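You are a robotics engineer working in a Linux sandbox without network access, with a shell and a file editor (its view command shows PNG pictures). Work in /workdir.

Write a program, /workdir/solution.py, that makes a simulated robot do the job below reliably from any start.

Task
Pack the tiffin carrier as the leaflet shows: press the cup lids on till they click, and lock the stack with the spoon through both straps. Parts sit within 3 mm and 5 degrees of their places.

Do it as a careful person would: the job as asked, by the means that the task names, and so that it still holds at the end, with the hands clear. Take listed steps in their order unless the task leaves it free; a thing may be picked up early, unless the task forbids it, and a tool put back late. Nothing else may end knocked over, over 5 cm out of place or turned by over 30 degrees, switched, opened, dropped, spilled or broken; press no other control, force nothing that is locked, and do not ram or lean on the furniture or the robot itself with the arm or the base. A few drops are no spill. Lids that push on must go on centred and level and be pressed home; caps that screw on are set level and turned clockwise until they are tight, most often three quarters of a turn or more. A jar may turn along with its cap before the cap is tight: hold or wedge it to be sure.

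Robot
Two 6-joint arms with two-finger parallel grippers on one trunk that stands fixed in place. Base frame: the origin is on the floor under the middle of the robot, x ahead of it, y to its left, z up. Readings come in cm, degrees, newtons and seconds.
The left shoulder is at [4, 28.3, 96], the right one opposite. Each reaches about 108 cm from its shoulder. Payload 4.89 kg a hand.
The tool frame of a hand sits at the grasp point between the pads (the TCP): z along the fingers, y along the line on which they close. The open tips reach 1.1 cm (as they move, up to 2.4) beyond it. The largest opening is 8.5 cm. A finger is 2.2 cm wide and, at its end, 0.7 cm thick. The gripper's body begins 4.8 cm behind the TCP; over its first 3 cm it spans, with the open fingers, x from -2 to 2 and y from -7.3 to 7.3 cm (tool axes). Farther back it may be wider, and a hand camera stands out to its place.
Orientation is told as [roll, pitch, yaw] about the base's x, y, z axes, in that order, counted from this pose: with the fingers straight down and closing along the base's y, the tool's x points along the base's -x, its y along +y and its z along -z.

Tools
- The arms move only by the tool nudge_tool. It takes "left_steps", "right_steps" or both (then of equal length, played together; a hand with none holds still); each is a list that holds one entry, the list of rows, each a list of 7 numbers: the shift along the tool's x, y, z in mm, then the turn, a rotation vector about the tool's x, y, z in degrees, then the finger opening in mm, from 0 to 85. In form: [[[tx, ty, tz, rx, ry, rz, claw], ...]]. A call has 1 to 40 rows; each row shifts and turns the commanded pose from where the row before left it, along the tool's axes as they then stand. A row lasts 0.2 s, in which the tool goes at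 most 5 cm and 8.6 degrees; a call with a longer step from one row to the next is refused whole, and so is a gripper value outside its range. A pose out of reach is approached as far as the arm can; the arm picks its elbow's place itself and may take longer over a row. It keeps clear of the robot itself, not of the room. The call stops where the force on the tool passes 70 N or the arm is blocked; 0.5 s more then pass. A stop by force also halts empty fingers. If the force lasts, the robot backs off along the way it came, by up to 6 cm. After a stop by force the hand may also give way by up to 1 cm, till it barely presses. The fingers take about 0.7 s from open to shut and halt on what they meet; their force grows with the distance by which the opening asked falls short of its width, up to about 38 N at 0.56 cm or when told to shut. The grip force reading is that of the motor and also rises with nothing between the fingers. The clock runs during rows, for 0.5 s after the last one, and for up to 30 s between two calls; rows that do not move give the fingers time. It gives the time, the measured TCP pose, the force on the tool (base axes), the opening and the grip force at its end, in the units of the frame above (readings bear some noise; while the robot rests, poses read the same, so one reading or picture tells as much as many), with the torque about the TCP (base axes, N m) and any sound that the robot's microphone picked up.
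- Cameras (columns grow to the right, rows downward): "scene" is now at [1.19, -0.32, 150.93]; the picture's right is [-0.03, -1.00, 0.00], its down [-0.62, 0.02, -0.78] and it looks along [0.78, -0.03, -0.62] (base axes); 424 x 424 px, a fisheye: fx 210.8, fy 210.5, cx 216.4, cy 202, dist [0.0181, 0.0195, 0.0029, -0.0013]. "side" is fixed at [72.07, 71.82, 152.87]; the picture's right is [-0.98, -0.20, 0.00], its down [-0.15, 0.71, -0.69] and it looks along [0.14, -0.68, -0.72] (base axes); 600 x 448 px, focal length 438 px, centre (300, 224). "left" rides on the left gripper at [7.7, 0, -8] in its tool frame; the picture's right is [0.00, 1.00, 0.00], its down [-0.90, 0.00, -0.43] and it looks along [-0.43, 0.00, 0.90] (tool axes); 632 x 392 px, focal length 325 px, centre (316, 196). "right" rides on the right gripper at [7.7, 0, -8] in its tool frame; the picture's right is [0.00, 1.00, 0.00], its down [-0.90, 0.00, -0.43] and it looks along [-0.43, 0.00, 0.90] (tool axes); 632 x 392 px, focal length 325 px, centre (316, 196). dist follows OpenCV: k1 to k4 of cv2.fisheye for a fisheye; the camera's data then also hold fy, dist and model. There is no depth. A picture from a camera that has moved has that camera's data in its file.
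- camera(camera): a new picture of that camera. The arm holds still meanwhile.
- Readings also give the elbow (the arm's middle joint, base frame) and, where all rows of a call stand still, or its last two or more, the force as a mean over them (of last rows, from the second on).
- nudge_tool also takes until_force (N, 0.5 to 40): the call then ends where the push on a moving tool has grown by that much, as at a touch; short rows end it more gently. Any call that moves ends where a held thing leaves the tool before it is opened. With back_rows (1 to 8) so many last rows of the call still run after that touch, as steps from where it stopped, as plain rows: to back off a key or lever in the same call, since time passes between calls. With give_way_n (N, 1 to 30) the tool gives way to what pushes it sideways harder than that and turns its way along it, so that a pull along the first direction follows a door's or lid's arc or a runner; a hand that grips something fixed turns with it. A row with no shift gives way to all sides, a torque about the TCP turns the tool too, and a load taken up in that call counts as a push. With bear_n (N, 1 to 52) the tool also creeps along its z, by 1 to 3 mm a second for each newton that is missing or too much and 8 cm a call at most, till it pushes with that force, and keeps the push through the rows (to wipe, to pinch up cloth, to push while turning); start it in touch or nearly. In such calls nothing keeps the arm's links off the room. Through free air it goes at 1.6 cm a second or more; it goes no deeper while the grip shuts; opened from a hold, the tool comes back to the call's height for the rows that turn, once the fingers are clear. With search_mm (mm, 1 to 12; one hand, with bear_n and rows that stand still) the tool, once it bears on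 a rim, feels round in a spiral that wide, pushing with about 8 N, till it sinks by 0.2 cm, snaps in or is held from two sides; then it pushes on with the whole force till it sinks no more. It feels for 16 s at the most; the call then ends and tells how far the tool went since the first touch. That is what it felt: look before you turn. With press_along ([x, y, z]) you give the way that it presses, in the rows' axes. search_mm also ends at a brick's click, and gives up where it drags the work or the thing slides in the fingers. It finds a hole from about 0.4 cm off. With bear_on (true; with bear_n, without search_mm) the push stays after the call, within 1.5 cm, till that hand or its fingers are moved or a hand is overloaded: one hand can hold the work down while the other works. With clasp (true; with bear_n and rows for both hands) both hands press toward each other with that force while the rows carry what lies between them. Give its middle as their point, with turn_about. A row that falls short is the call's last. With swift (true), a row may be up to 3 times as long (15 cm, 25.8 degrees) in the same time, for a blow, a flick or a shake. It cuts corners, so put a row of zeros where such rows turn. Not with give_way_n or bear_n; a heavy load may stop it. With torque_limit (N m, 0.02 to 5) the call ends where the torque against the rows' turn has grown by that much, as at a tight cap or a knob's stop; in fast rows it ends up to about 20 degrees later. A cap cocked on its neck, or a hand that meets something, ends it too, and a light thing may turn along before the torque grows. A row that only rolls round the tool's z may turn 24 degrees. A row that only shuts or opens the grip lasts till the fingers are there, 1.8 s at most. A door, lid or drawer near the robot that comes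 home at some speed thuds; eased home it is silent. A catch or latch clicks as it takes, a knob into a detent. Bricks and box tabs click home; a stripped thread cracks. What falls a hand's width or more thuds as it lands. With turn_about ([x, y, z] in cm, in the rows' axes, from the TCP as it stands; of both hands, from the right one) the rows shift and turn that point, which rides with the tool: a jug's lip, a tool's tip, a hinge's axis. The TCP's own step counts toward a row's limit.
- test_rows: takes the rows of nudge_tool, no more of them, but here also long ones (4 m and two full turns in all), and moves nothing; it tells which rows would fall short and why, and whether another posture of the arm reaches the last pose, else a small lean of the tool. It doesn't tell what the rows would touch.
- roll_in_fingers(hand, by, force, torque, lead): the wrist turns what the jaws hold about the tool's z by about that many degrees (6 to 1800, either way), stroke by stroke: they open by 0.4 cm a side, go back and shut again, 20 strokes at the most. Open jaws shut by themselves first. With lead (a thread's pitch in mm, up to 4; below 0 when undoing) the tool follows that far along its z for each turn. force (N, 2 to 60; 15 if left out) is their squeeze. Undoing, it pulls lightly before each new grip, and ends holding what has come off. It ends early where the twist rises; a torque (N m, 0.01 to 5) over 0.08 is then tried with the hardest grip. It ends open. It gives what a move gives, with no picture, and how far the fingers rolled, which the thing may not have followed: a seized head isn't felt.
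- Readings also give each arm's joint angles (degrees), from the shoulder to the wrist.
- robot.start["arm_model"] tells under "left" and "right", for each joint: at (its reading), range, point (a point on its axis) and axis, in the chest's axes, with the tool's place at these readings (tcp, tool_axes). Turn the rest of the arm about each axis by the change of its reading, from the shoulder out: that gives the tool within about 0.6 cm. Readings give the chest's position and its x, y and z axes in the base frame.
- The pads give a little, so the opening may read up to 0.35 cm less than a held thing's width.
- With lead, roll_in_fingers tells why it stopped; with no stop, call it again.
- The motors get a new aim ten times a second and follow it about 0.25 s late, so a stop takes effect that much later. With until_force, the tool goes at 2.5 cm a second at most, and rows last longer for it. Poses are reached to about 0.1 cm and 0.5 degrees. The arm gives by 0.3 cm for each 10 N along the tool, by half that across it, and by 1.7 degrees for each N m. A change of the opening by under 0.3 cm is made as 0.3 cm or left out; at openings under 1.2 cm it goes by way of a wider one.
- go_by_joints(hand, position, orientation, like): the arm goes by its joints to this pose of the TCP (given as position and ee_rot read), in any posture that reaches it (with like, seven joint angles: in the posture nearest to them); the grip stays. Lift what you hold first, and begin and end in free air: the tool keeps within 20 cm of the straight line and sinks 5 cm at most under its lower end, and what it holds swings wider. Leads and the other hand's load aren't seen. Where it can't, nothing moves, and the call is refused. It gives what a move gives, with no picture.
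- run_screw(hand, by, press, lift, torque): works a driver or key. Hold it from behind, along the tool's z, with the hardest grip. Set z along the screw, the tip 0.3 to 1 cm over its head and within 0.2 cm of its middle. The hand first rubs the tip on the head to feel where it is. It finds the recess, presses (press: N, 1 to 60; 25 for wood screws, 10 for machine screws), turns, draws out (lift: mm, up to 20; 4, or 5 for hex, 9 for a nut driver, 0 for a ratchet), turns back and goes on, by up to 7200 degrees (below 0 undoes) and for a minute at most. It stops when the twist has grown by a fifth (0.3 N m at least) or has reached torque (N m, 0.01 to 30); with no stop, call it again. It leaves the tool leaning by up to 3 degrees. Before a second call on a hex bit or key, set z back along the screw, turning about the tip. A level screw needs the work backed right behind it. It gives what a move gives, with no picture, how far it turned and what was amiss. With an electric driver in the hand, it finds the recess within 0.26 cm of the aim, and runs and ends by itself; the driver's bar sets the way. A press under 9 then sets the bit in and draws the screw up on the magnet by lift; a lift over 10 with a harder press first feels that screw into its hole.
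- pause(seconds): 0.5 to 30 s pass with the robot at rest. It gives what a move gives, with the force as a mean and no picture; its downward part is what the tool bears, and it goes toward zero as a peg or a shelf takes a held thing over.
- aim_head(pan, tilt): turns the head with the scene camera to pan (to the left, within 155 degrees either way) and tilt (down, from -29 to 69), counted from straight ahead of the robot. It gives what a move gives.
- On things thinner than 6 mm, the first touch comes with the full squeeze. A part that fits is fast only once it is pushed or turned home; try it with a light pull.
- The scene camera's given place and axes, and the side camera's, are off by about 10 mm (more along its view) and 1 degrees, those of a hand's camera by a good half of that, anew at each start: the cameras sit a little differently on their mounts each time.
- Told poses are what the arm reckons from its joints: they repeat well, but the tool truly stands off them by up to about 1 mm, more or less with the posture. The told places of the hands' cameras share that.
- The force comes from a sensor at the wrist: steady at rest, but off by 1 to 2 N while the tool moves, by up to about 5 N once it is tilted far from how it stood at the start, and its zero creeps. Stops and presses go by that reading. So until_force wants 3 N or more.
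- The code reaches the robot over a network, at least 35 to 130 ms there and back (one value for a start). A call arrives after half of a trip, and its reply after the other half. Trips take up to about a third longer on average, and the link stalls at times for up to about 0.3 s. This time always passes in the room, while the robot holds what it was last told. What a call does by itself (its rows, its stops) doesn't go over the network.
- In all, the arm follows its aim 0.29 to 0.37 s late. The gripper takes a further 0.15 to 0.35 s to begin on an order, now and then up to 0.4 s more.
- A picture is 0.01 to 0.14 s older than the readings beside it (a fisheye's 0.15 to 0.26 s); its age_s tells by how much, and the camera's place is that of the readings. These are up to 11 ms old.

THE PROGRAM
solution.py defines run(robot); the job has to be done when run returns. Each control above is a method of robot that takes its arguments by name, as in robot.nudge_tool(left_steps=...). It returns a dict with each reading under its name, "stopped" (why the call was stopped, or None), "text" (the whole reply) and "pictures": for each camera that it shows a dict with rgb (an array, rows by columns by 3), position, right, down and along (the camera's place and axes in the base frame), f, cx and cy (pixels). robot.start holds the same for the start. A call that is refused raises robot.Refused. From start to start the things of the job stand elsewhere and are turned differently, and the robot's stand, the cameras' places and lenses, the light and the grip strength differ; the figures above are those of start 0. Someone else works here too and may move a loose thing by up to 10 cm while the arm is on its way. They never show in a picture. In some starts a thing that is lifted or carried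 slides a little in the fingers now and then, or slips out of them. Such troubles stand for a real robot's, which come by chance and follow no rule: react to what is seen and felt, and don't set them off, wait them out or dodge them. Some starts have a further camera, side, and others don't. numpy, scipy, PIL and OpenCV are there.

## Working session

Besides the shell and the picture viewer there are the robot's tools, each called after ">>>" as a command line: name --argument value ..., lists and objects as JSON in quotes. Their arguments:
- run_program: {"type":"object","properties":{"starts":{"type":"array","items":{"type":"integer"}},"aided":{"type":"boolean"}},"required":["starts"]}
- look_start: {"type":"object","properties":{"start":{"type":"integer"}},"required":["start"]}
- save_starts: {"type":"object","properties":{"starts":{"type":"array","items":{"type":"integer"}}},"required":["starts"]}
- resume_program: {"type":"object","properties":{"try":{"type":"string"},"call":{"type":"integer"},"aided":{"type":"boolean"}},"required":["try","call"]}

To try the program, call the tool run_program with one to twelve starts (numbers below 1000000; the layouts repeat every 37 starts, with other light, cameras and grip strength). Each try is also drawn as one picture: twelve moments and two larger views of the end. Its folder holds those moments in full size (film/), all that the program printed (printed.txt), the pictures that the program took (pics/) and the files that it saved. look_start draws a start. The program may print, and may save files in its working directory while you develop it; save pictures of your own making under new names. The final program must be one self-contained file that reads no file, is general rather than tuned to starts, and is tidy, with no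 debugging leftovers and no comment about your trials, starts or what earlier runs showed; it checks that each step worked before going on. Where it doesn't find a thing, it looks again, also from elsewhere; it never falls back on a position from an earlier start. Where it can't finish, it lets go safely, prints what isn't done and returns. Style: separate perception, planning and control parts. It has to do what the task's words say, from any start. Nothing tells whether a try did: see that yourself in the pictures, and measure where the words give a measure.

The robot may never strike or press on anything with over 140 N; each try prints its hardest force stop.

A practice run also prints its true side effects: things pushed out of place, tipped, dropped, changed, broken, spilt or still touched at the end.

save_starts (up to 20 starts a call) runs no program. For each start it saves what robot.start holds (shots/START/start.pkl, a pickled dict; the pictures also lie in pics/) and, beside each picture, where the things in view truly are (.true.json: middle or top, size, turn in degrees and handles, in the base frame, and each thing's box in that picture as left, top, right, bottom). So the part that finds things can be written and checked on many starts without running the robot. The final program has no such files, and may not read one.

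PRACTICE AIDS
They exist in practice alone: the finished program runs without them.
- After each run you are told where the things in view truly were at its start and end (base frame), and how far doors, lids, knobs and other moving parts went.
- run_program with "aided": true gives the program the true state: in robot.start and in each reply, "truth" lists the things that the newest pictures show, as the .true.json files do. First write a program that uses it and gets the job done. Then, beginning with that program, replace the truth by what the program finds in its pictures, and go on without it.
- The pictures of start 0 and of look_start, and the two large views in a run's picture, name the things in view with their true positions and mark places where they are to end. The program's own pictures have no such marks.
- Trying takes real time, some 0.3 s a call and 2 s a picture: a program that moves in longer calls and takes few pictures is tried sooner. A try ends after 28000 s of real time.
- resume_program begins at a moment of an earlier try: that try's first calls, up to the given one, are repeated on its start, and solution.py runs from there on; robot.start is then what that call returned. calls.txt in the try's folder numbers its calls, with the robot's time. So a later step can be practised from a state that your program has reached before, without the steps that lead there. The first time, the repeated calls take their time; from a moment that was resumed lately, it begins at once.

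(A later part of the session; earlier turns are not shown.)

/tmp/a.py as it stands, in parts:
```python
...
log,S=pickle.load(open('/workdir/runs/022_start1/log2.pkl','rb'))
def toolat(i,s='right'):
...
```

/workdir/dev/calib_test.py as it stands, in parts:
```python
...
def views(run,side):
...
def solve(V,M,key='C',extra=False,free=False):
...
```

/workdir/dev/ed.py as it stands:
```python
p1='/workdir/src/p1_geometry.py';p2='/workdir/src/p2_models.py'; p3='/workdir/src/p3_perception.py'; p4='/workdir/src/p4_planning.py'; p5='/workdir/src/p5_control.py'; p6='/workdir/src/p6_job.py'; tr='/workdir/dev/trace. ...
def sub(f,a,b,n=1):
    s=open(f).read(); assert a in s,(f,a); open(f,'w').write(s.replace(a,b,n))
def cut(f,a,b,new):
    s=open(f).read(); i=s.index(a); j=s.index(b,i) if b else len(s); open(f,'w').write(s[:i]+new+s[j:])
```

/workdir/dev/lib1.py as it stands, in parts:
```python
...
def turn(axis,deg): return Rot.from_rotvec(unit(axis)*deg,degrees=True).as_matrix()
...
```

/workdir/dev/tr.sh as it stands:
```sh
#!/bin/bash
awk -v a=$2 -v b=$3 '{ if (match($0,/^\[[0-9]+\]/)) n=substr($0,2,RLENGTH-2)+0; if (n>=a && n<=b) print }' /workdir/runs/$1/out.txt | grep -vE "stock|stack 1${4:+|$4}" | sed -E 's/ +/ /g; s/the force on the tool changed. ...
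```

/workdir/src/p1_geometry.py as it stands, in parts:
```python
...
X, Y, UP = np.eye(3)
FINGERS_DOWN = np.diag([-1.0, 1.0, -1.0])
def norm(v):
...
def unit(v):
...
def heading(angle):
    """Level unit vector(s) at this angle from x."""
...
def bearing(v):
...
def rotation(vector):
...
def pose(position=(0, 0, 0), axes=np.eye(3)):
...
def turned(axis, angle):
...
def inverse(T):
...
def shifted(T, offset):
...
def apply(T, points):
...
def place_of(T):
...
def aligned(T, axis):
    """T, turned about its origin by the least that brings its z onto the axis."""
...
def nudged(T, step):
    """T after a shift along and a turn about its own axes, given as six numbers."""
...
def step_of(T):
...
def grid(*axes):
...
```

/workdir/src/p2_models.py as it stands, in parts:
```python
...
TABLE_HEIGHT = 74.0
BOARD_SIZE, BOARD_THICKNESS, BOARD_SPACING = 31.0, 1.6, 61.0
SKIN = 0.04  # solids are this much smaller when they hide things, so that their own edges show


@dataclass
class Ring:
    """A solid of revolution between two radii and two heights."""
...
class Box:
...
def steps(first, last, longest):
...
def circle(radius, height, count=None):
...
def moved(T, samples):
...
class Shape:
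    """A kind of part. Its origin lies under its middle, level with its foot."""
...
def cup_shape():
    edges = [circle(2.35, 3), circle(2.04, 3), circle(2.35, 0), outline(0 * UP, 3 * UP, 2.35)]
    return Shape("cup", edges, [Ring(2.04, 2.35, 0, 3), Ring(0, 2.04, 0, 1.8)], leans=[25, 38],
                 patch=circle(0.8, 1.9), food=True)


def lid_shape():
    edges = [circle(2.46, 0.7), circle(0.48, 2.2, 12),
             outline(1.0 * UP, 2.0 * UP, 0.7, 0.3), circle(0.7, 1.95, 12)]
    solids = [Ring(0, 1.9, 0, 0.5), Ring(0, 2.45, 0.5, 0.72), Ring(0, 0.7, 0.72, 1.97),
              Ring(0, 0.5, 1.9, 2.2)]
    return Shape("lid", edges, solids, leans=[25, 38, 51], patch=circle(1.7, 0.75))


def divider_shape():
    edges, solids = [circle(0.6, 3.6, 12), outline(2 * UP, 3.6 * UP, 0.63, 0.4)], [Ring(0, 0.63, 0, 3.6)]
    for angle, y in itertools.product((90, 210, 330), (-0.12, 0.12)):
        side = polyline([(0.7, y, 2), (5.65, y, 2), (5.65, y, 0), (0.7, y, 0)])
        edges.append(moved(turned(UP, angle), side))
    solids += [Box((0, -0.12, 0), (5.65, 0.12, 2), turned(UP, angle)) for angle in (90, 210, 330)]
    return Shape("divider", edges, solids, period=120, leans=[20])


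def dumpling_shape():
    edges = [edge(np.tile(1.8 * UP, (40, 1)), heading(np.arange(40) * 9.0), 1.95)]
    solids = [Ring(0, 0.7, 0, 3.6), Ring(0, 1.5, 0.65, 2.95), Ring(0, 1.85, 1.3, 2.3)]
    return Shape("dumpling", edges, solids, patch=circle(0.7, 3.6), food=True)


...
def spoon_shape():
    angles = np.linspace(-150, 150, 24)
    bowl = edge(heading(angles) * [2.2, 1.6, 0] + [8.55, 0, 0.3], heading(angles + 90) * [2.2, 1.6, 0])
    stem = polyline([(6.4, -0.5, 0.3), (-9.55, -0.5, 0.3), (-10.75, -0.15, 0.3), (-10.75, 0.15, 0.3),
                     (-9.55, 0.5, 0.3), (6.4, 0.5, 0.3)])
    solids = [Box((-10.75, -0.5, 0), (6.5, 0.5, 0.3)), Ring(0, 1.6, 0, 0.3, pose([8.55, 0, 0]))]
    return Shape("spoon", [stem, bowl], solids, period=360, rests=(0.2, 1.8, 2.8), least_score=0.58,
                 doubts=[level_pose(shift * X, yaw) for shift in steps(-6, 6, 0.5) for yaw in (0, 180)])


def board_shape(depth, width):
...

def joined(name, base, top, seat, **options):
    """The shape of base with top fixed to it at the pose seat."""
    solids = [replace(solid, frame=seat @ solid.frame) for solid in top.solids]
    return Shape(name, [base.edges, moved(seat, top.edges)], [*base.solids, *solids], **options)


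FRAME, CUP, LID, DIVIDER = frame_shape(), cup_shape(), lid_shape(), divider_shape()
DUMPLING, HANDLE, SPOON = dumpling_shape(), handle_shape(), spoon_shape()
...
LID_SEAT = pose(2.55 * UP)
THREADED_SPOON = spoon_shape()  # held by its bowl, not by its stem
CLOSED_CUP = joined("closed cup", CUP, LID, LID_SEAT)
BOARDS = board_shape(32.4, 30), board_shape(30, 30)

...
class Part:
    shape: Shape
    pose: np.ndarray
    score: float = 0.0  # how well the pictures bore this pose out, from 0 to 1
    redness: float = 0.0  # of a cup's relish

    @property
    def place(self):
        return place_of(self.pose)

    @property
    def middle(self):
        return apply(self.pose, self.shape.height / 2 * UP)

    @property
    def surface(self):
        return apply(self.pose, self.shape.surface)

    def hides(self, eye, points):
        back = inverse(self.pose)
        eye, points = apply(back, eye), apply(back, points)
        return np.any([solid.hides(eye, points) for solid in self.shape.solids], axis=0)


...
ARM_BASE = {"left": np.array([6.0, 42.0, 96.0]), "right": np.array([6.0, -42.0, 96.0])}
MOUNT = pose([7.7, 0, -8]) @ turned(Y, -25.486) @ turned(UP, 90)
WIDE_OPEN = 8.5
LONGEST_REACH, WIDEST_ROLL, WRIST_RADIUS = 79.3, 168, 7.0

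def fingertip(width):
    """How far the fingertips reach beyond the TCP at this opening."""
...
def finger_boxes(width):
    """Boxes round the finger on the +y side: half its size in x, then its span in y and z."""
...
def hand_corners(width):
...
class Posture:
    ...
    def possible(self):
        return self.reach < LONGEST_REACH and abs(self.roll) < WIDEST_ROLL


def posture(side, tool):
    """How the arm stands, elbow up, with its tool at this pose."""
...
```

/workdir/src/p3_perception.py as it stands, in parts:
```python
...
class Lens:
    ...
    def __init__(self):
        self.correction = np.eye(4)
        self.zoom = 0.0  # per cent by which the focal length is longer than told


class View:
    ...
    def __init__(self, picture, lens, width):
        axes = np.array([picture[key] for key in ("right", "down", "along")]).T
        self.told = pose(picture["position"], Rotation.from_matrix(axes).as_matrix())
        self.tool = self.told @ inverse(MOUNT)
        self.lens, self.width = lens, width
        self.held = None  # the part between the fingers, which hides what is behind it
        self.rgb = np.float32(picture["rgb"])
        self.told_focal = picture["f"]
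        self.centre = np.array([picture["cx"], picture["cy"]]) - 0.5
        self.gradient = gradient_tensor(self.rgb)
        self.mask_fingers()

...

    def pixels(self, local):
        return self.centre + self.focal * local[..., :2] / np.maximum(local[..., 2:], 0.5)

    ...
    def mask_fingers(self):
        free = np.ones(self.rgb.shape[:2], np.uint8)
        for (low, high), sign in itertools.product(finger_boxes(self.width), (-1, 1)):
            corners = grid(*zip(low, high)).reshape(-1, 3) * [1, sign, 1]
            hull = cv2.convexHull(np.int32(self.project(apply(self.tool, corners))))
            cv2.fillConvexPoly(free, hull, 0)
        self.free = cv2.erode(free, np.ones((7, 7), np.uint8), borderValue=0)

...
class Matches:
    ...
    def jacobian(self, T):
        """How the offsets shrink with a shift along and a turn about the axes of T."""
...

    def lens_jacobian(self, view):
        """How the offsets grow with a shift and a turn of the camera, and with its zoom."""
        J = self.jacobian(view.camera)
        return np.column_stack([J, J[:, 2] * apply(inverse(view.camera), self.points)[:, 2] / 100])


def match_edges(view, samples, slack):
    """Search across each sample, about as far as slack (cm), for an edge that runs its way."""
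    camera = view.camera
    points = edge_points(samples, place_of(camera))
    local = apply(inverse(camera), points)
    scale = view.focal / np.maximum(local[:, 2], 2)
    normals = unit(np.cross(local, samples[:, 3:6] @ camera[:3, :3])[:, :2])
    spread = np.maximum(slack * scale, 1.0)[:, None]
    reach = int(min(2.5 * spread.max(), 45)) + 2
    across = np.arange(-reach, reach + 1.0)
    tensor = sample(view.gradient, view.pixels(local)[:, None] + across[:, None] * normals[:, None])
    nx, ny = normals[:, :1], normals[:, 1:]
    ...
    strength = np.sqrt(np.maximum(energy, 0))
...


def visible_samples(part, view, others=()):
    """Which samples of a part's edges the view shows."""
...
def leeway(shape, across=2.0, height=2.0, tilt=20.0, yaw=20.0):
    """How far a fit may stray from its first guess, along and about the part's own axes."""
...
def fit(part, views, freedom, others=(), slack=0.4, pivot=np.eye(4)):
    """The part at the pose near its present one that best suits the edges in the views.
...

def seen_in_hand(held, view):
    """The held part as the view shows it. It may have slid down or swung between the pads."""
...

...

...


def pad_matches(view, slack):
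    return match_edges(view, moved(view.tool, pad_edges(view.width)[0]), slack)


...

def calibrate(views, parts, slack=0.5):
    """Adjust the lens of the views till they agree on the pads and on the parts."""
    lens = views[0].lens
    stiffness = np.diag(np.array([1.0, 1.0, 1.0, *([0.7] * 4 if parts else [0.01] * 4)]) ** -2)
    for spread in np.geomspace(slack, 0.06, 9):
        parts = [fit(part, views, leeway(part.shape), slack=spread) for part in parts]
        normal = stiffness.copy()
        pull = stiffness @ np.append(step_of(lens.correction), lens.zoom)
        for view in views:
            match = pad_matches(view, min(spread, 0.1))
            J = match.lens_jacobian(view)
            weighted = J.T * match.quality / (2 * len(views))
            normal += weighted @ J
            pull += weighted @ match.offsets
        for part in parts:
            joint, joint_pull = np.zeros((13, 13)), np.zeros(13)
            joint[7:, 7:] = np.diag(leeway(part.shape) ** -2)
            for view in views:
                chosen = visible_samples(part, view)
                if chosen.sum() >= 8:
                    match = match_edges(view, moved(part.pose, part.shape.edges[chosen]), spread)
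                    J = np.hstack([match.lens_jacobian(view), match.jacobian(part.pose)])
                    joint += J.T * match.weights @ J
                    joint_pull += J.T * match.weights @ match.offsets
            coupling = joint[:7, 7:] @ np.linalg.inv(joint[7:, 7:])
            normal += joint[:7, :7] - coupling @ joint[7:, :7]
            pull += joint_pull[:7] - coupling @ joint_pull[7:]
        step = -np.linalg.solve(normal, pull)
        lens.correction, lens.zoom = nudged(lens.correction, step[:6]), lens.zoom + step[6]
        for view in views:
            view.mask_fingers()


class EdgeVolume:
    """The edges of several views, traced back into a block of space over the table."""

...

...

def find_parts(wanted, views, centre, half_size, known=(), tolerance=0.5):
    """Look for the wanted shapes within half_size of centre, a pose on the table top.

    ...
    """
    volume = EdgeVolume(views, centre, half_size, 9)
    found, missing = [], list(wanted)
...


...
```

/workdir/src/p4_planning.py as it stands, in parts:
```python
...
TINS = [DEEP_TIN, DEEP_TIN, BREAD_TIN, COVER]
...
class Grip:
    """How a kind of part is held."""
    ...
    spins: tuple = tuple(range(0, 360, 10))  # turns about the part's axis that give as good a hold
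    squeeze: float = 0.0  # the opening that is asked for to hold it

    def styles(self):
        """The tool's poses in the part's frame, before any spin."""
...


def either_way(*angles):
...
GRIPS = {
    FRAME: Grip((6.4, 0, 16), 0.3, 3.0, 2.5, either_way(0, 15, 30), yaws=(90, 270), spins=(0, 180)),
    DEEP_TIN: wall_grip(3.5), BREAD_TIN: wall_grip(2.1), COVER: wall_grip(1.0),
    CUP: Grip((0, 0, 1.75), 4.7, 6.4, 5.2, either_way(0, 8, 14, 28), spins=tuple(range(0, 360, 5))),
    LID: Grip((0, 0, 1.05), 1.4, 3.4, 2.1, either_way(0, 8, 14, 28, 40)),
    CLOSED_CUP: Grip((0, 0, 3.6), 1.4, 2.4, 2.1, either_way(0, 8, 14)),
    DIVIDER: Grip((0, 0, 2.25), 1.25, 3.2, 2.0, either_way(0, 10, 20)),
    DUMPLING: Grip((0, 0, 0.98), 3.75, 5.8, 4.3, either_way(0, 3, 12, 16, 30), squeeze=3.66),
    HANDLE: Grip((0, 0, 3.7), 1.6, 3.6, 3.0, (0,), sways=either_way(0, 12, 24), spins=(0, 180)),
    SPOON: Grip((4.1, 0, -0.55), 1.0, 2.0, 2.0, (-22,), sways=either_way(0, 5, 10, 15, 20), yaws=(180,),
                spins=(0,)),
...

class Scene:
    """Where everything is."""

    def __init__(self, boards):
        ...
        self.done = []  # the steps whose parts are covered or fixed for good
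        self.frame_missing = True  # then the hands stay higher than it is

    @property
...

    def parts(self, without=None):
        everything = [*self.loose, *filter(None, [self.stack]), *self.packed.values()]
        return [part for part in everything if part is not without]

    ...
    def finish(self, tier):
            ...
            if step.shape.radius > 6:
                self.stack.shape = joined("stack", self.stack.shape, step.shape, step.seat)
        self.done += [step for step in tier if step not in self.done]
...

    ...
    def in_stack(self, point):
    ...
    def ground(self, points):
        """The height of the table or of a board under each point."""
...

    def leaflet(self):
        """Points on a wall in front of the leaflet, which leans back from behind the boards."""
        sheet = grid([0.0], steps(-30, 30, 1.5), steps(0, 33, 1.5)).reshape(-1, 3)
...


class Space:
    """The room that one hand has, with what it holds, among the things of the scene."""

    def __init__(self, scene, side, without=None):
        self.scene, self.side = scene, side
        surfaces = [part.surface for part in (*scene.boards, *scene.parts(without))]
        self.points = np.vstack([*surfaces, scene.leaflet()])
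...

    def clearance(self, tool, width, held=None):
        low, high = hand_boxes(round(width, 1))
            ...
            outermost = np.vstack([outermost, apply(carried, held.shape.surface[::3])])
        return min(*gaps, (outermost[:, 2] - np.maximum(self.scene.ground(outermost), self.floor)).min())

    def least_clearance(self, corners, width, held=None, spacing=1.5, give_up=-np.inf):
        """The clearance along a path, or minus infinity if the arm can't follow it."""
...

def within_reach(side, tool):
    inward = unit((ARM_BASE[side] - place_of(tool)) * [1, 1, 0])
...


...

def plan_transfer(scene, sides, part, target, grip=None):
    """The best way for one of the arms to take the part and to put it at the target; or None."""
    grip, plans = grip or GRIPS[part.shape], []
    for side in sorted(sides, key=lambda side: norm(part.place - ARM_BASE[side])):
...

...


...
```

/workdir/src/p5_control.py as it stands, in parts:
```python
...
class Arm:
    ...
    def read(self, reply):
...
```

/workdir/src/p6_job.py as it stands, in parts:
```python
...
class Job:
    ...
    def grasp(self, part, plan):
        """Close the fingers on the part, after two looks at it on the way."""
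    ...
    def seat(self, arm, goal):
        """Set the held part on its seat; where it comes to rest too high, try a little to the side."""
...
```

```bash
cd /workdir; python3 dev/calls.py 022_start1 106-135 | cut -c1-150; dev/tr.sh 022_start1 90 135 | head -20;  cat > /tmp/b.py <<'E'
exec(open('/tmp/a.py').read().split('for i in (118')[0])
n=0
for i in range(100,200):
    if log[i][0]!='nudge_tool' or 'right_steps' not in log[i][1]: continue
    j=max(k for k in range(i) if log[k][0]=='nudge_tool'); T=toolat(j)
    for row in log[i][1]['right_steps'][0]: T=nudged(T,np.array(row[:6])/[10,10,10,1,1,1])
    if norm(place_of(T)-place_of(toolat(i)))>.7 and n<3: n+=1; print(i,'target',place_of(T),posture('right',T).reach,'got',place_of(toolat(i)),posture('right',toolat(i)).reach,log[i][2]['right_joint angles'],log[i][2]['text'][:10],[k for k in log[i][2] if not k.startswith(('left','right','chest'))])
E
python3 /tmp/b.py
```

```text
106 r 34 uf 6.0 claw 0.0 t 239.3 [57.32, -46.28, 82.37] [0.1, 0.5, -44.9] F [-0.44, -0.22, -1.07] T [0.0, -0.07, -0.01] w 4.68 gf 40.4  
107 camera
108 r 3 uf 5.0 claw 0.0 t 240.9 [57.41, -46.36, 82.34] [0.6, 1.0, -44.9] F [-0.63, -0.25, -0.85] T [0.02, -0.11, -0.03] w 4.68 gf 39.6  
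109 r 8 uf 5.0 claw 0.0 t 243.2 [57.34, -46.27, 79.92] [0.1, 1.0, -44.9] F [-0.54, -0.35, -0.92] T [0.05, -0.14, -0.01] w 4.68 gf 40.6  
110 r 20 uf 4.0 claw 0.0 t 247.0 [57.34, -46.26, 79.0] [0.1, 1.0, -44.9] F [-0.6, -0.3, 0.3] T [0.04, -0.15, -0.02] w 4.68 gf 40.0 in row 16 (right ha
111 r 1 uf None claw 52.0 t 248.9 [57.33, -46.27, 79.0] [0.6, 1.0, -44.9] F [-0.59, -0.08, -0.19] T [-0.01, -0.11, -0.03] w 5.21 gf 0.1  
112 r 2 uf None claw 52.0 t 250.1 [57.33, -46.27, 79.0] [0.6, 1.0, -44.9] F [-0.59, -0.08, -0.28] T [0.03, -0.09, -0.02] w 5.21 gf 0.1  
113 r 10 uf 9.0 claw 52.0 t 252.8 [57.36, -46.27, 82.51] [0.1, 0.5, -44.9] F [-0.79, -0.16, -0.34] T [0.02, -0.07, -0.04] w 5.21 gf 0.0  
114 r 34 uf 9.0 claw 52.0 t 260.4 [57.41, -46.42, 98.16] [0.1, 0.9, -44.9] F [-0.72, -0.14, -0.49] T [0.02, -0.1, -0.03] w 5.21 gf 0.0  
115 r 13 uf None claw 85.0 t 263.8 [57.62, -41.58, 91.97] [0.0, 0.4, -133.2] F [-0.34, -0.09, -0.45] T [0.03, -0.12, 0.0] w 8.48 gf 0.0  
116 camera
117 r 4 uf None claw 85.0 t 265.5 [57.6, -41.57, 97.61] [0.0, 0.4, -133.2] F [-0.84, 0.03, -0.37] T [0.01, -0.14, -0.03] w 8.48 gf 0.1  
118 r 17 uf None claw 85.0 t 269.7 [47.32, -42.86, 97.62] [4.6, -17.3, -18.9] F [-0.36, 0.53, -0.52] T [-0.07, -0.05, -0.08] w 8.48 gf 0.0  
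119 r 4 uf None claw 85.0 t 271.2 [47.27, -42.78, 90.17] [5.4, -17.1, -19.2] F [0.15, 0.16, -0.97] T [0.02, -0.13, -0.04] w 8.48 gf 0.1  
120 camera
121 r 4 uf None claw 85.0 t 273.0 [47.27, -42.82, 95.98] [5.4, -17.1, -19.2] F [-0.72, 0.35, -0.5] T [-0.06, -0.11, -0.08] w 8.48 gf 0.0  
122 r 17 uf None claw 85.0 t 276.4 [43.77, -46.21, 95.99] [-42.4, 2.6, 73.0] F [0.2, 0.3, -1.1] T [-0.09, -0.11, -0.12] w 8.48 gf 0.0  
123 r 5 uf None claw 85.0 t 277.3 [43.76, -46.21, 95.97] [-42.3, 2.5, 73.0] F [0.0, 0.1, -1.6] T [-0.08, -0.18, -0.08] w 8.48 gf 0.1  
124 r 5 uf None claw 85.0 t 278.3 [43.76, -46.21, 95.97] [-42.3, 2.5, 73.0] F [0.2, 0.1, -1.1] T [-0.05, -0.12, -0.09] w 8.48 gf 0.0  
125 r 5 uf None claw 85.0 t 279.3 [43.76, -46.21, 95.97] [-42.3, 2.5, 73.0] F [0.0, 0.6, -1.0] T [-0.12, -0.13, -0.14] w 8.48 gf 0.0  
126 r 5 uf None claw 85.0 t 280.3 [43.76, -46.21, 95.97] [-42.3, 2.5, 73.0] F [0.2, 0.2, -1.4] T [-0.08, -0.15, -0.1] w 8.48 gf 0.1  
127 r 5 uf None claw 85.0 t 281.3 [43.76, -46.21, 95.98] [-42.3, 2.5, 73.0] F [-0.2, 0.3, -1.1] T [-0.09, -0.14, -0.1] w 8.48 gf 0.1  
128 r 5 uf None claw 85.0 t 282.2 [43.76, -46.21, 95.97] [-42.3, 2.5, 73.0] F [0.1, 0.3, -1.3] T [-0.09, -0.14, -0.11] w 8.48 gf 0.0  
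129 r 5 uf None claw 85.0 t 283.2 [43.76, -46.21, 95.97] [-42.3, 2.5, 73.0] F [0.0, 0.3, -1.1] T [-0.09, -0.13, -0.1] w 8.48 gf 0.0  
130 r 5 uf None claw 85.0 t 284.2 [43.76, -46.21, 95.97] [-42.3, 2.5, 73.0] F [0.0, 0.1, -1.5] T [-0.08, -0.17, -0.09] w 8.48 gf 0.1  
131 r 5 uf None claw 85.0 t 285.2 [43.76, -46.21, 95.97] [-42.3, 2.5, 73.0] F [-0.1, 0.2, -1.4] T [-0.07, -0.15, -0.09] w 8.48 gf 0.0  
132 r 5 uf None claw 85.0 t 286.2 [43.76, -46.21, 95.97] [-42.3, 2.5, 73.0] F [0.0, 0.1, -1.6] T [-0.09, -0.19, -0.09] w 8.48 gf 0.0  
133 r 5 uf None claw 85.0 t 287.2 [43.76, -46.21, 95.98] [-42.3, 2.5, 73.0] F [0.0, 0.5, -1.4] T [-0.11, -0.16, -0.12] w 8.48 gf 0.1  
134 r 5 uf None claw 85.0 t 288.2 [43.76, -46.21, 95.97] [-42.3, 2.5, 73.0] F [0.0, 0.5, -1.2] T [-0.11, -0.13, -0.13] w 8.48 gf 0.0  
135 r 5 uf None claw 85.0 t 289.1 [43.76, -46.21, 95.97] [-42.3, 2.5, 73.0] F [0.1, 0.2, -1.2] T [-0.08, -0.13, -0.11] w 8.48 gf 0.0  

[90] stack 3 frame s0.50 tilt 0.0/0 err [ 0.01 -0.17 0.05] yaw 0.0
[90] SEAT first deep tin s0.69 off [0.16 0.02 0.1 ] tilt 0.8 yaw -0.0 misfit 0.54 true [0.07 0.07 0. ] 0
[90] PICK cup [ 31.2 -80.95 75.63] right slant 0 merit 0.58 t=222 sim=196
[94] follow 1 True cup s0.69 tilt 0.3/0 err [-0.07 -0.17 0.01]
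[96] follow 2 True cup s0.76 tilt 0.8/0 err [-0.04 -0.2 -0.03]
[104] held cup s0.76 tilt 0.6/1 err [ 0.11 -0.2 -0.03] moved [-0.06 0. 0.1 0.21 -0.46 0. ]
[107] held cup s0.71 tilt 0.5/1 err [ 0.1 -0.22 -0.12] moved [-0. 0.01 0.03 0.1 -0.36 -0. ]
[107] stack 2 stack s0.62 tilt 0.0/0 err [ 0.02 -0.22 0.05] yaw 0.1
[110] lowered -0.04 miss [-0. 0.04 -0.04] F [-0.6 -0.3 0.3] w 4.68
Setback: the arm was held up on its way.
Setback: the arm was held up on its way.
Setback: the arm was held up on its way.
Setback: the arm was held up on its way.
Setback: the arm was held up on its way.
Setback: the arm was held up on its way.
Setback: the arm was held up on its way.
Setback: the arm was held up on its way.
Setback: the arm was held up on its way.
Setback: the arm was held up on its way.
Setback: the arm was held up on its way.
122 target [ 42.89 -47.05  95.98] 9.20868643499116 got [ 43.77 -46.21  95.99] 15.369578107427545 [-33.3, -24.0, 0.0, 158.8, 176.4, 80.9, -103.9] time_s: 27 ['stopped', 'text', 'time_s', 'head pan, tilt', 'truth', 'pictures']
123 target [ 42.89 -47.05  85.98] 3.841304186280415 got [ 43.76 -46.21  95.97] 15.386278214952235 [-33.3, -24.0, 0.0, 158.7, 176.3, 81.0, -103.8] time_s: 27 ['stopped', 'text', 'time_s', 'head pan, tilt', 'truth', 'pictures']
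124 target [ 42.89 -47.05  85.98] 3.8413041862803574 got [ 43.76 -46.21  95.97] 15.386278214952235 [-33.3, -24.0, 0.0, 158.7, 176.3, 81.0, -103.8] time_s: 27 ['stopped', 'text', 'time_s', 'head pan, tilt', 'truth', 'pictures']Traceback (most recent call last):
  File "/tmp/b.py", line 4, in <module>
    if log[i][0]!='nudge_tool' or 'right_steps' not in log[i][1]: continue
       ~~~^^^
IndexError: list index out of range
```

```bash
cd /workdir; cp -r src src_022; python3 - <<'E'
exec(open('/workdir/dev/ed.py').read())
# ---------------- models
sub(p2,'''patch=circle(0.8, 1.9), food=True)''','''patch=circle(0.8, 1.9), food=True, least_score=0.42)''')
sub(p2,'''leans=[25, 38, 51], patch=circle(1.7, 0.75))''','''leans=[25, 38, 51], patch=circle(1.7, 0.75), least_score=0.42)''')
sub(p2,'''period=120, leans=[20])''','''period=120, leans=[20], least_score=0.4)''')
sub(p2,"heading(np.arange(40) * 9.0), 1.95)]","heading(np.arange(40) * 9.0), 2.0)]")
sub(p2,'''THREADED_SPOON = spoon_shape()  # held by its bowl, not by its stem
''','')
sub(p2,'''def joined(name,''','''def leaflet_shape():
    """A wall just in front of the leaflet, which leans back from behind the boards."""
    lean = turned(Y, 28)
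    leaflet = Shape("leaflet", [np.zeros((0, 7))], [Box((0, -30, 0), (0.3, 30, 33), lean)])
    leaflet.surface = apply(lean, grid([0.0], steps(-30, 30, 1.5), steps(0, 33, 1.5)).reshape(-1, 3))
    return leaflet


def joined(name,''')
sub(p2,'''BOARDS = board_shape(32.4, 30), board_shape(30, 30)''','''BOARDS, LEAFLET = (board_shape(32.4, 30), board_shape(30, 30)), leaflet_shape()''')
sub(p2,"LONGEST_REACH, WIDEST_ROLL, WRIST_RADIUS = 79.3, 168, 7.0","SHORTEST_REACH, LONGEST_REACH, WIDEST_ROLL, WRIST_RADIUS = 24.0, 79.3, 168, 7.0")
sub(p2,"return self.reach < LONGEST_REACH and","return SHORTEST_REACH < self.reach < LONGEST_REACH and")
sub(p2,'''solids = [Box((-10.75, -0.5, 0), (6.5, 0.5, 0.3)), Ring(0, 1.6, 0, 0.3, pose([8.55, 0, 0]))]''',
 '''solids = [Box((-10.75, -0.5, 0), (6.4, 0.5, 0.3)), Ring(0, 1.6, 0, 0.3, pose(BOWL * X))]''')
sub(p2,"+ [8.55, 0, 0.3], heading","+ [BOWL, 0, 0.3], heading")
sub(p2,"SKIN = 0.04","BOWL, TIP = 8.55, -10.75  # along the spoon: the middle of its bowl, and the end of its stem\nSKIN = 0.04")
sub(p2,"(-10.75, -0.15, 0.3), (-10.75, 0.15, 0.3)","(TIP, -0.15, 0.3), (TIP, 0.15, 0.3)")
sub(p2,"Box((-10.75, -0.5, 0)","Box((TIP, -0.5, 0)")

# ---------------- perception
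sub(p3,'''        self.zoom = 0.0  # per cent by which the focal length is longer than told
''','')
sub(p3,'self.told_focal = picture["f"]','self.focal = picture["f"]')
cut(p3,'''    @property
    def focal''','    def pixels','')
sub(p3,'''        for (low, high), sign in itertools.product(finger_boxes(self.width), (-1, 1)):
            corners = grid(*zip(low, high)).reshape(-1, 3) * [1, sign, 1]
''','''        for (low, high), sign in itertools.product(finger_boxes(self.width), (-1, 1)):
            corners = np.maximum(grid(*zip(low, high)).reshape(-1, 3), [-9, self.width / 2, -9]) * [1, sign, 1]
''')
cut(p3,'''
    def lens_jacobian''','''

def match_edges''','')
cut(p3,'def seen_in_hand','def pad_matches','''def distance_between(a, b):
    """The farthest that a point of one pose of a part is from the same point of another."""
    return norm(a.surface - b.surface).max()


def settled(part, heights):
    """The part laid level at the nearest of these heights, if it lies nearly so; else None."""
    rise = min(np.subtract(heights, part.place[2]), key=abs)
    level = replace(part, pose=shifted(aligned(part.pose, UP), rise * UP))
    return level if distance_between(level, part) < 0.5 else None


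def seen_in_hand(held, view):
    """The held part as the view shows it. It may have slid down or swung between the pads."""
    pads = pose((fingertip(view.width) - 0.5) * UP)

    def tried(freedom, slide=0.0, swing=0.0):
        in_tool = pads @ pose(slide * UP) @ turned(Y, swing) @ inverse(pads) @ held.pose
        return fit(replace(held, pose=view.tool @ in_tool), [view], freedom,
                   slack=0.3, pivot=inverse(in_tool) @ pads)

    if held.shape is DUMPLING:  # too round to be measured from one side
        return replace(held, pose=view.tool @ held.pose)
    steady, loose = tried([0.3, 0.1, 0.001, 0.01, 0.01, 3.0]), [0.4, 0.1, 0.4, 2.0, 5.0, 3.0]
    slid = tried(loose)
    if slid.score < 0.45:
        others = [tried(loose, slide, swing) for slide in (0, 0.6, 1.2) for swing in range(-30, 31, 6)]
        slid = max([slid, *others], key=lambda part: part.score + 0.1 * (part is slid))
    return slid if distance_between(slid, steady) > 0.25 and slid.score > steady.score + 0.08 else steady


''')
cut(p3,'def calibrate(views','class EdgeVolume','''def calibrate(views, parts, slack=0.5):
    """Adjust the lens of the views till they agree on the pads and on the parts."""
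    lens = views[0].lens
    stiffness = np.diag(np.repeat([1.0, 0.7 if parts else 0.01], 3) ** -2)
    for spread in np.geomspace(slack, 0.06, 9):
        parts = [fit(part, views, leeway(part.shape), slack=spread) for part in parts]
        normal, pull = stiffness.copy(), stiffness @ step_of(lens.correction)
        for view in views:
            match = pad_matches(view, min(spread, 0.1))
            J = match.jacobian(view.camera)
            weighted = J.T * match.quality / (2 * len(views))
            normal += weighted @ J
            pull += weighted @ match.offsets
        for part in parts:
            joint, joint_pull = np.diag([*np.zeros(6), *leeway(part.shape) ** -2]), np.zeros(12)
            for view in views:
                chosen = visible_samples(part, view)
                if chosen.sum() >= 8:
                    match = match_edges(view, moved(part.pose, part.shape.edges[chosen]), spread)
                    J = np.hstack([match.jacobian(view.camera), match.jacobian(part.pose)])
                    joint += J.T * match.weights @ J
                    joint_pull += J.T * match.weights @ match.offsets
            coupling = joint[:6, 6:] @ np.linalg.inv(joint[6:, 6:])
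            normal += joint[:6, :6] - coupling @ joint[6:, :6]
            pull += joint_pull[:6] - coupling @ joint_pull[6:]
        lens.correction = nudged(lens.correction, -np.linalg.solve(normal, pull))
        for view in views:
            view.mask_fingers()


''')
sub(p3,"def find_parts(wanted, views, centre, half_size, known=(), tolerance=0.5):","def find_parts(wanted, views, centre, half_size, known=(), tolerance=0.5, height=9):")
sub(p3,"EdgeVolume(views, centre, half_size, 9)","EdgeVolume(views, centre, half_size, height)")

# ---------------- planning
sub(p4,'''    squeeze: float = 0.0  # the opening that is asked for to hold it
''','''    squeeze: float = 0.0  # the opening that is asked for to hold it
    near: float = 3.5  # the length of the last stretch, which runs along the part's axis
''')
sub(p4,"either_way(0, 10, 20)),","either_way(0, 10, 20), near=6.5),")
cut(p4,"    SPOON: Grip(","class Scene",'''    SPOON: Grip((BOWL - 0.1, 0, -0.5), 3.15, 4.8, 4.4, (-26,), sways=either_way(0, 5, 10, 15, 20),
                yaws=(180,), spins=(0,)),
}


@dataclass
class Seating:
    """How a kind of part is brought down on its seat."""
    offsets: list  # in the frame's axes, tried in turn while it comes to rest too high
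    too_high: float = 0.45
    rim: float = 0.0  # the height over its seat at which it may catch on the way


CROSS = [(0, 0), (0, 0.15), (0, -0.15), (0.15, 0), (-0.15, 0)]
SEATINGS = {
    **dict.fromkeys(TINS, Seating(CROSS, 0.3)), LID: Seating(CROSS),
    DIVIDER: Seating([(0, 0), *(r * heading(a)[:2] for r in (0.16, 0.3) for a in (30, 150, 270))], rim=5.5),
    HANDLE: Seating([(x, y) for y in (0, 0.25, -0.25) for x in (0, 0.1, -0.1, 0.2, -0.2)], rim=1.95),
}

# How far short of its seat the spoon is just before and just after its tip passes each strap,
# and the offsets of the tip, to the side and upward, that are tried in turn.
STRAPS = (16.7, 14.2), (3.0, 1.4)
AIMS = [(aside, up) for aside in (0, 0.4, -0.4) for up in (0, 0.2, -0.2, 0.4, -0.4, 0.6, -0.6)]
WINDOW_PLAY = 0.2  # by which the stem is over its seat when it is in the middle of a strap's window

TIGHT, AMPLE, TRANSIT = -0.1, 1.2, 2.5  # clearances: the least, enough for work, enough for speed
OVERHEAD = TABLE_HEIGHT + FRAME.height + 1.5  # above this the frame isn't met, wherever it stands


''')
sub(p4,'''        self.frame_missing = True  # then the hands stay higher than it is
''','')
sub(p4,'''    def parts(self, without=None):
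        everything = [*self.loose, *filter(None, [self.stack]), *self.packed.values()]''','''    def parts(self, without=None):
        leaflet = Part(LEAFLET, self.table @ pose(BOARD_SIZE / 2 * X))
        everything = [leaflet, *self.loose, *filter(None, [self.stack]), *self.packed.values()]''')
cut(p4,'''
    def leaflet(self):''','''

class Space''','')
cut(p4,"        surfaces = [part.surface for part in (*scene.boards","    def clearance",'''        self.points = np.vstack([part.surface for part in (*scene.boards, *scene.parts(without))])

''')
sub(p4,"(outermost[:, 2] - np.maximum(self.scene.ground(outermost), self.floor)).min())","(outermost[:, 2] - self.scene.ground(outermost)).min())")
sub(p4,'''                self.stack.shape = joined("stack", self.stack.shape, step.shape, step.seat)''','''                self.stack.shape = joined("stack", self.stack.shape, step.shape, step.seat, period=180,
                                          rests=[0], doubts=FRAME.doubts, least_score=FRAME.least_score)''')
cut(p4,"def within_reach","@dataclass\nclass Transfer",'''def within_reach(side, tool, spare):
    """The pose, drawn toward the arm's base as far as needed to leave this much reach to spare."""
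    inward = unit((ARM_BASE[side] - place_of(tool)) * [1, 1, 0])
    for pull in range(40):
        if posture(side, shifted(tool, pull * inward)).reach < LONGEST_REACH - spare:
            break
    return shifted(tool, pull * inward)


def plan_route(space, start, goal, width, held):
    """Corners of a path that goes up, across at the lowest clear height, and down; or None."""
    ends = [place_of(start)[2], place_of(goal)[2]]
    needed = [min(space.clearance(tool, width, held), AMPLE) - 0.3 for tool in (start, goal)]
    for height, spare in itertools.product(max(ends) + np.arange(0, 30, 2.5), (0.2, 4, 10)):
        tops = [within_reach(space.side, shifted(tool, (height - z) * UP) if height > z + 1 else tool, spare)
                for tool, z in zip((start, goal), ends)]
        across = TRANSIT - 0.3 if height < OVERHEAD + 5 else min(TRANSIT - 0.3, *needed)
        legs = (tops, across), ([start, tops[0]], needed[0]), ([tops[1], goal], needed[1])
        if all(space.least_clearance(leg, width, held, 2.0, least) >= least for leg, least in legs):
            return [top for top, end in zip(tops, (start, goal)) if not np.allclose(top, end)] + [goal]
    return None


def plan_view(space, target, distance, roll, width, held):
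    """A tool pose from which the camera sees the target, from this distance or a little more."""
    outward = bearing(target - ARM_BASE[space.side])
    hand = pose(axes=FINGERS_DOWN)
    hand = turned(UP, posture(space.side, shifted(hand, target)).swing - roll) @ hand
    changes = itertools.product(range(0, 26, 2), range(-30, 60, 3))
    for farther, swing in sorted(changes, key=lambda change: change[0] + 0.4 * abs(change[1])):
        centred = shifted(hand, -apply(hand @ MOUNT, (distance + farther) * UP))
        tool = pose(target) @ turned(heading(outward - 90), swing) @ centred
        lowest = apply(tool, np.vstack([hand_corners(WIDE_OPEN), *([held.surface] if held else [])]))[:, 2].min()
        if lowest > OVERHEAD and SHORTEST_REACH + 6 < posture(space.side, tool).reach < LONGEST_REACH - 0.5:
            if posture(space.side, tool).possible and space.clearance(tool, width, held) >= TRANSIT:
                return tool
    return None


def way_to(scene, shape, target, grasp):
    """Tool poses for a part at the target pose: in free air, near, and at the part."""
    inside, last = scene.in_stack(place_of(target)), GRIPS[shape].near
    rise = max(OVERHEAD - place_of(target)[2], last + 1) if inside else last + 5.5
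    near = target @ pose(last * UP) @ grasp
    if inside and shape.radius > 3:
        outer = shifted(near, (rise - last) * UP)
    else:
        outer = near @ pose((last - rise) / abs(grasp[2, 2]) * UP)
    return [outer, near, target @ grasp]


def threading_pose(seat, held, short, aside=0.0, up=0.0):
    """The tool's pose with the held spoon this far short of its seat and its tip aimed this far off."""
    swing = pose(axes=rotation(np.degrees([0, up, -aside]) / (BOWL - TIP)))
    return seat @ pose([short + BOWL, 0, WINDOW_PLAY]) @ swing @ pose(-BOWL * X) @ inverse(held.pose)


''')
sub(p4,"def plan_transfer(scene, sides, part, target, grip=None):","def plan_transfer(scene, sides, part, target):")
sub(p4,"grip, plans = grip or GRIPS[part.shape], []","grip, plans = GRIPS[part.shape], []")
E
grep -n "NEAR\|FITS\|frame_missing\|THREADED\|BEFORE_PLATE\|zoom" src/* dev/trace.py dev/data*.py | cut -c1-140
```

```text
src/p3_perception.py:50:        seen = (local[:, 2] > 2) & (sample(self.free, self.pixels(local)[None], cv2.INTER_NEAREST)[0] > 0)
src/p3_perception.py:60:def sample(image, pixels, interpolation=cv2.INTER_LINEAR):
src/p3_perception.py:261:                                                    flags=cv2.INTER_NEAREST | cv2.WARP_INVERSE_MAP)
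src/p6_job.py:125:        scene.frame_missing = False
src/p6_job.py:220:        careful, too_high, tries = FITS.get(arm.held.shape, (0.9, 0.45, [(0, 0)]))
dev/trace.py:7:THREADED_SPOON.name='threaded spoon'; _NAMES['threaded spoon']='locking spoon'
dev/trace.py:48:        arms={k:(a.lens.correction.tolist(),float(a.lens.zoom),a.bias.tolist(),float(a.claw)) for k,a in j.arms.items()},rea
dev/trace.py:54:    j.scene=sc=Scene([Part(b,np.array(T)) for b,T in zip(BOARDS,d['boards'])]); sc.loose=[P(t) for t in d['loose']]; sc.fram
dev/trace.py:61:        a=j.arms[k]; a.lens.correction,a.lens.zoom,a.bias,a.claw=np.array(c),z,np.array(b),claw; a.read(robot.start)
dev/trace.py:72:_wrap(Job,'survey',after=lambda j,r,m:_say('survey missing',[s.name for s in j.scene.missing()],[round(float(b.score),2) for
dev/data2.py:5:    for k in lens: lens[k].correction,lens[k].zoom=S[-1][2][k]
dev/data2.py:17:    sc=Scene([Part(b,np.array(T)) for b,T in zip(BOARDS,d['boards'])]); sc.loose=[P(t) for t in d['loose']]; sc.frame_missin
```

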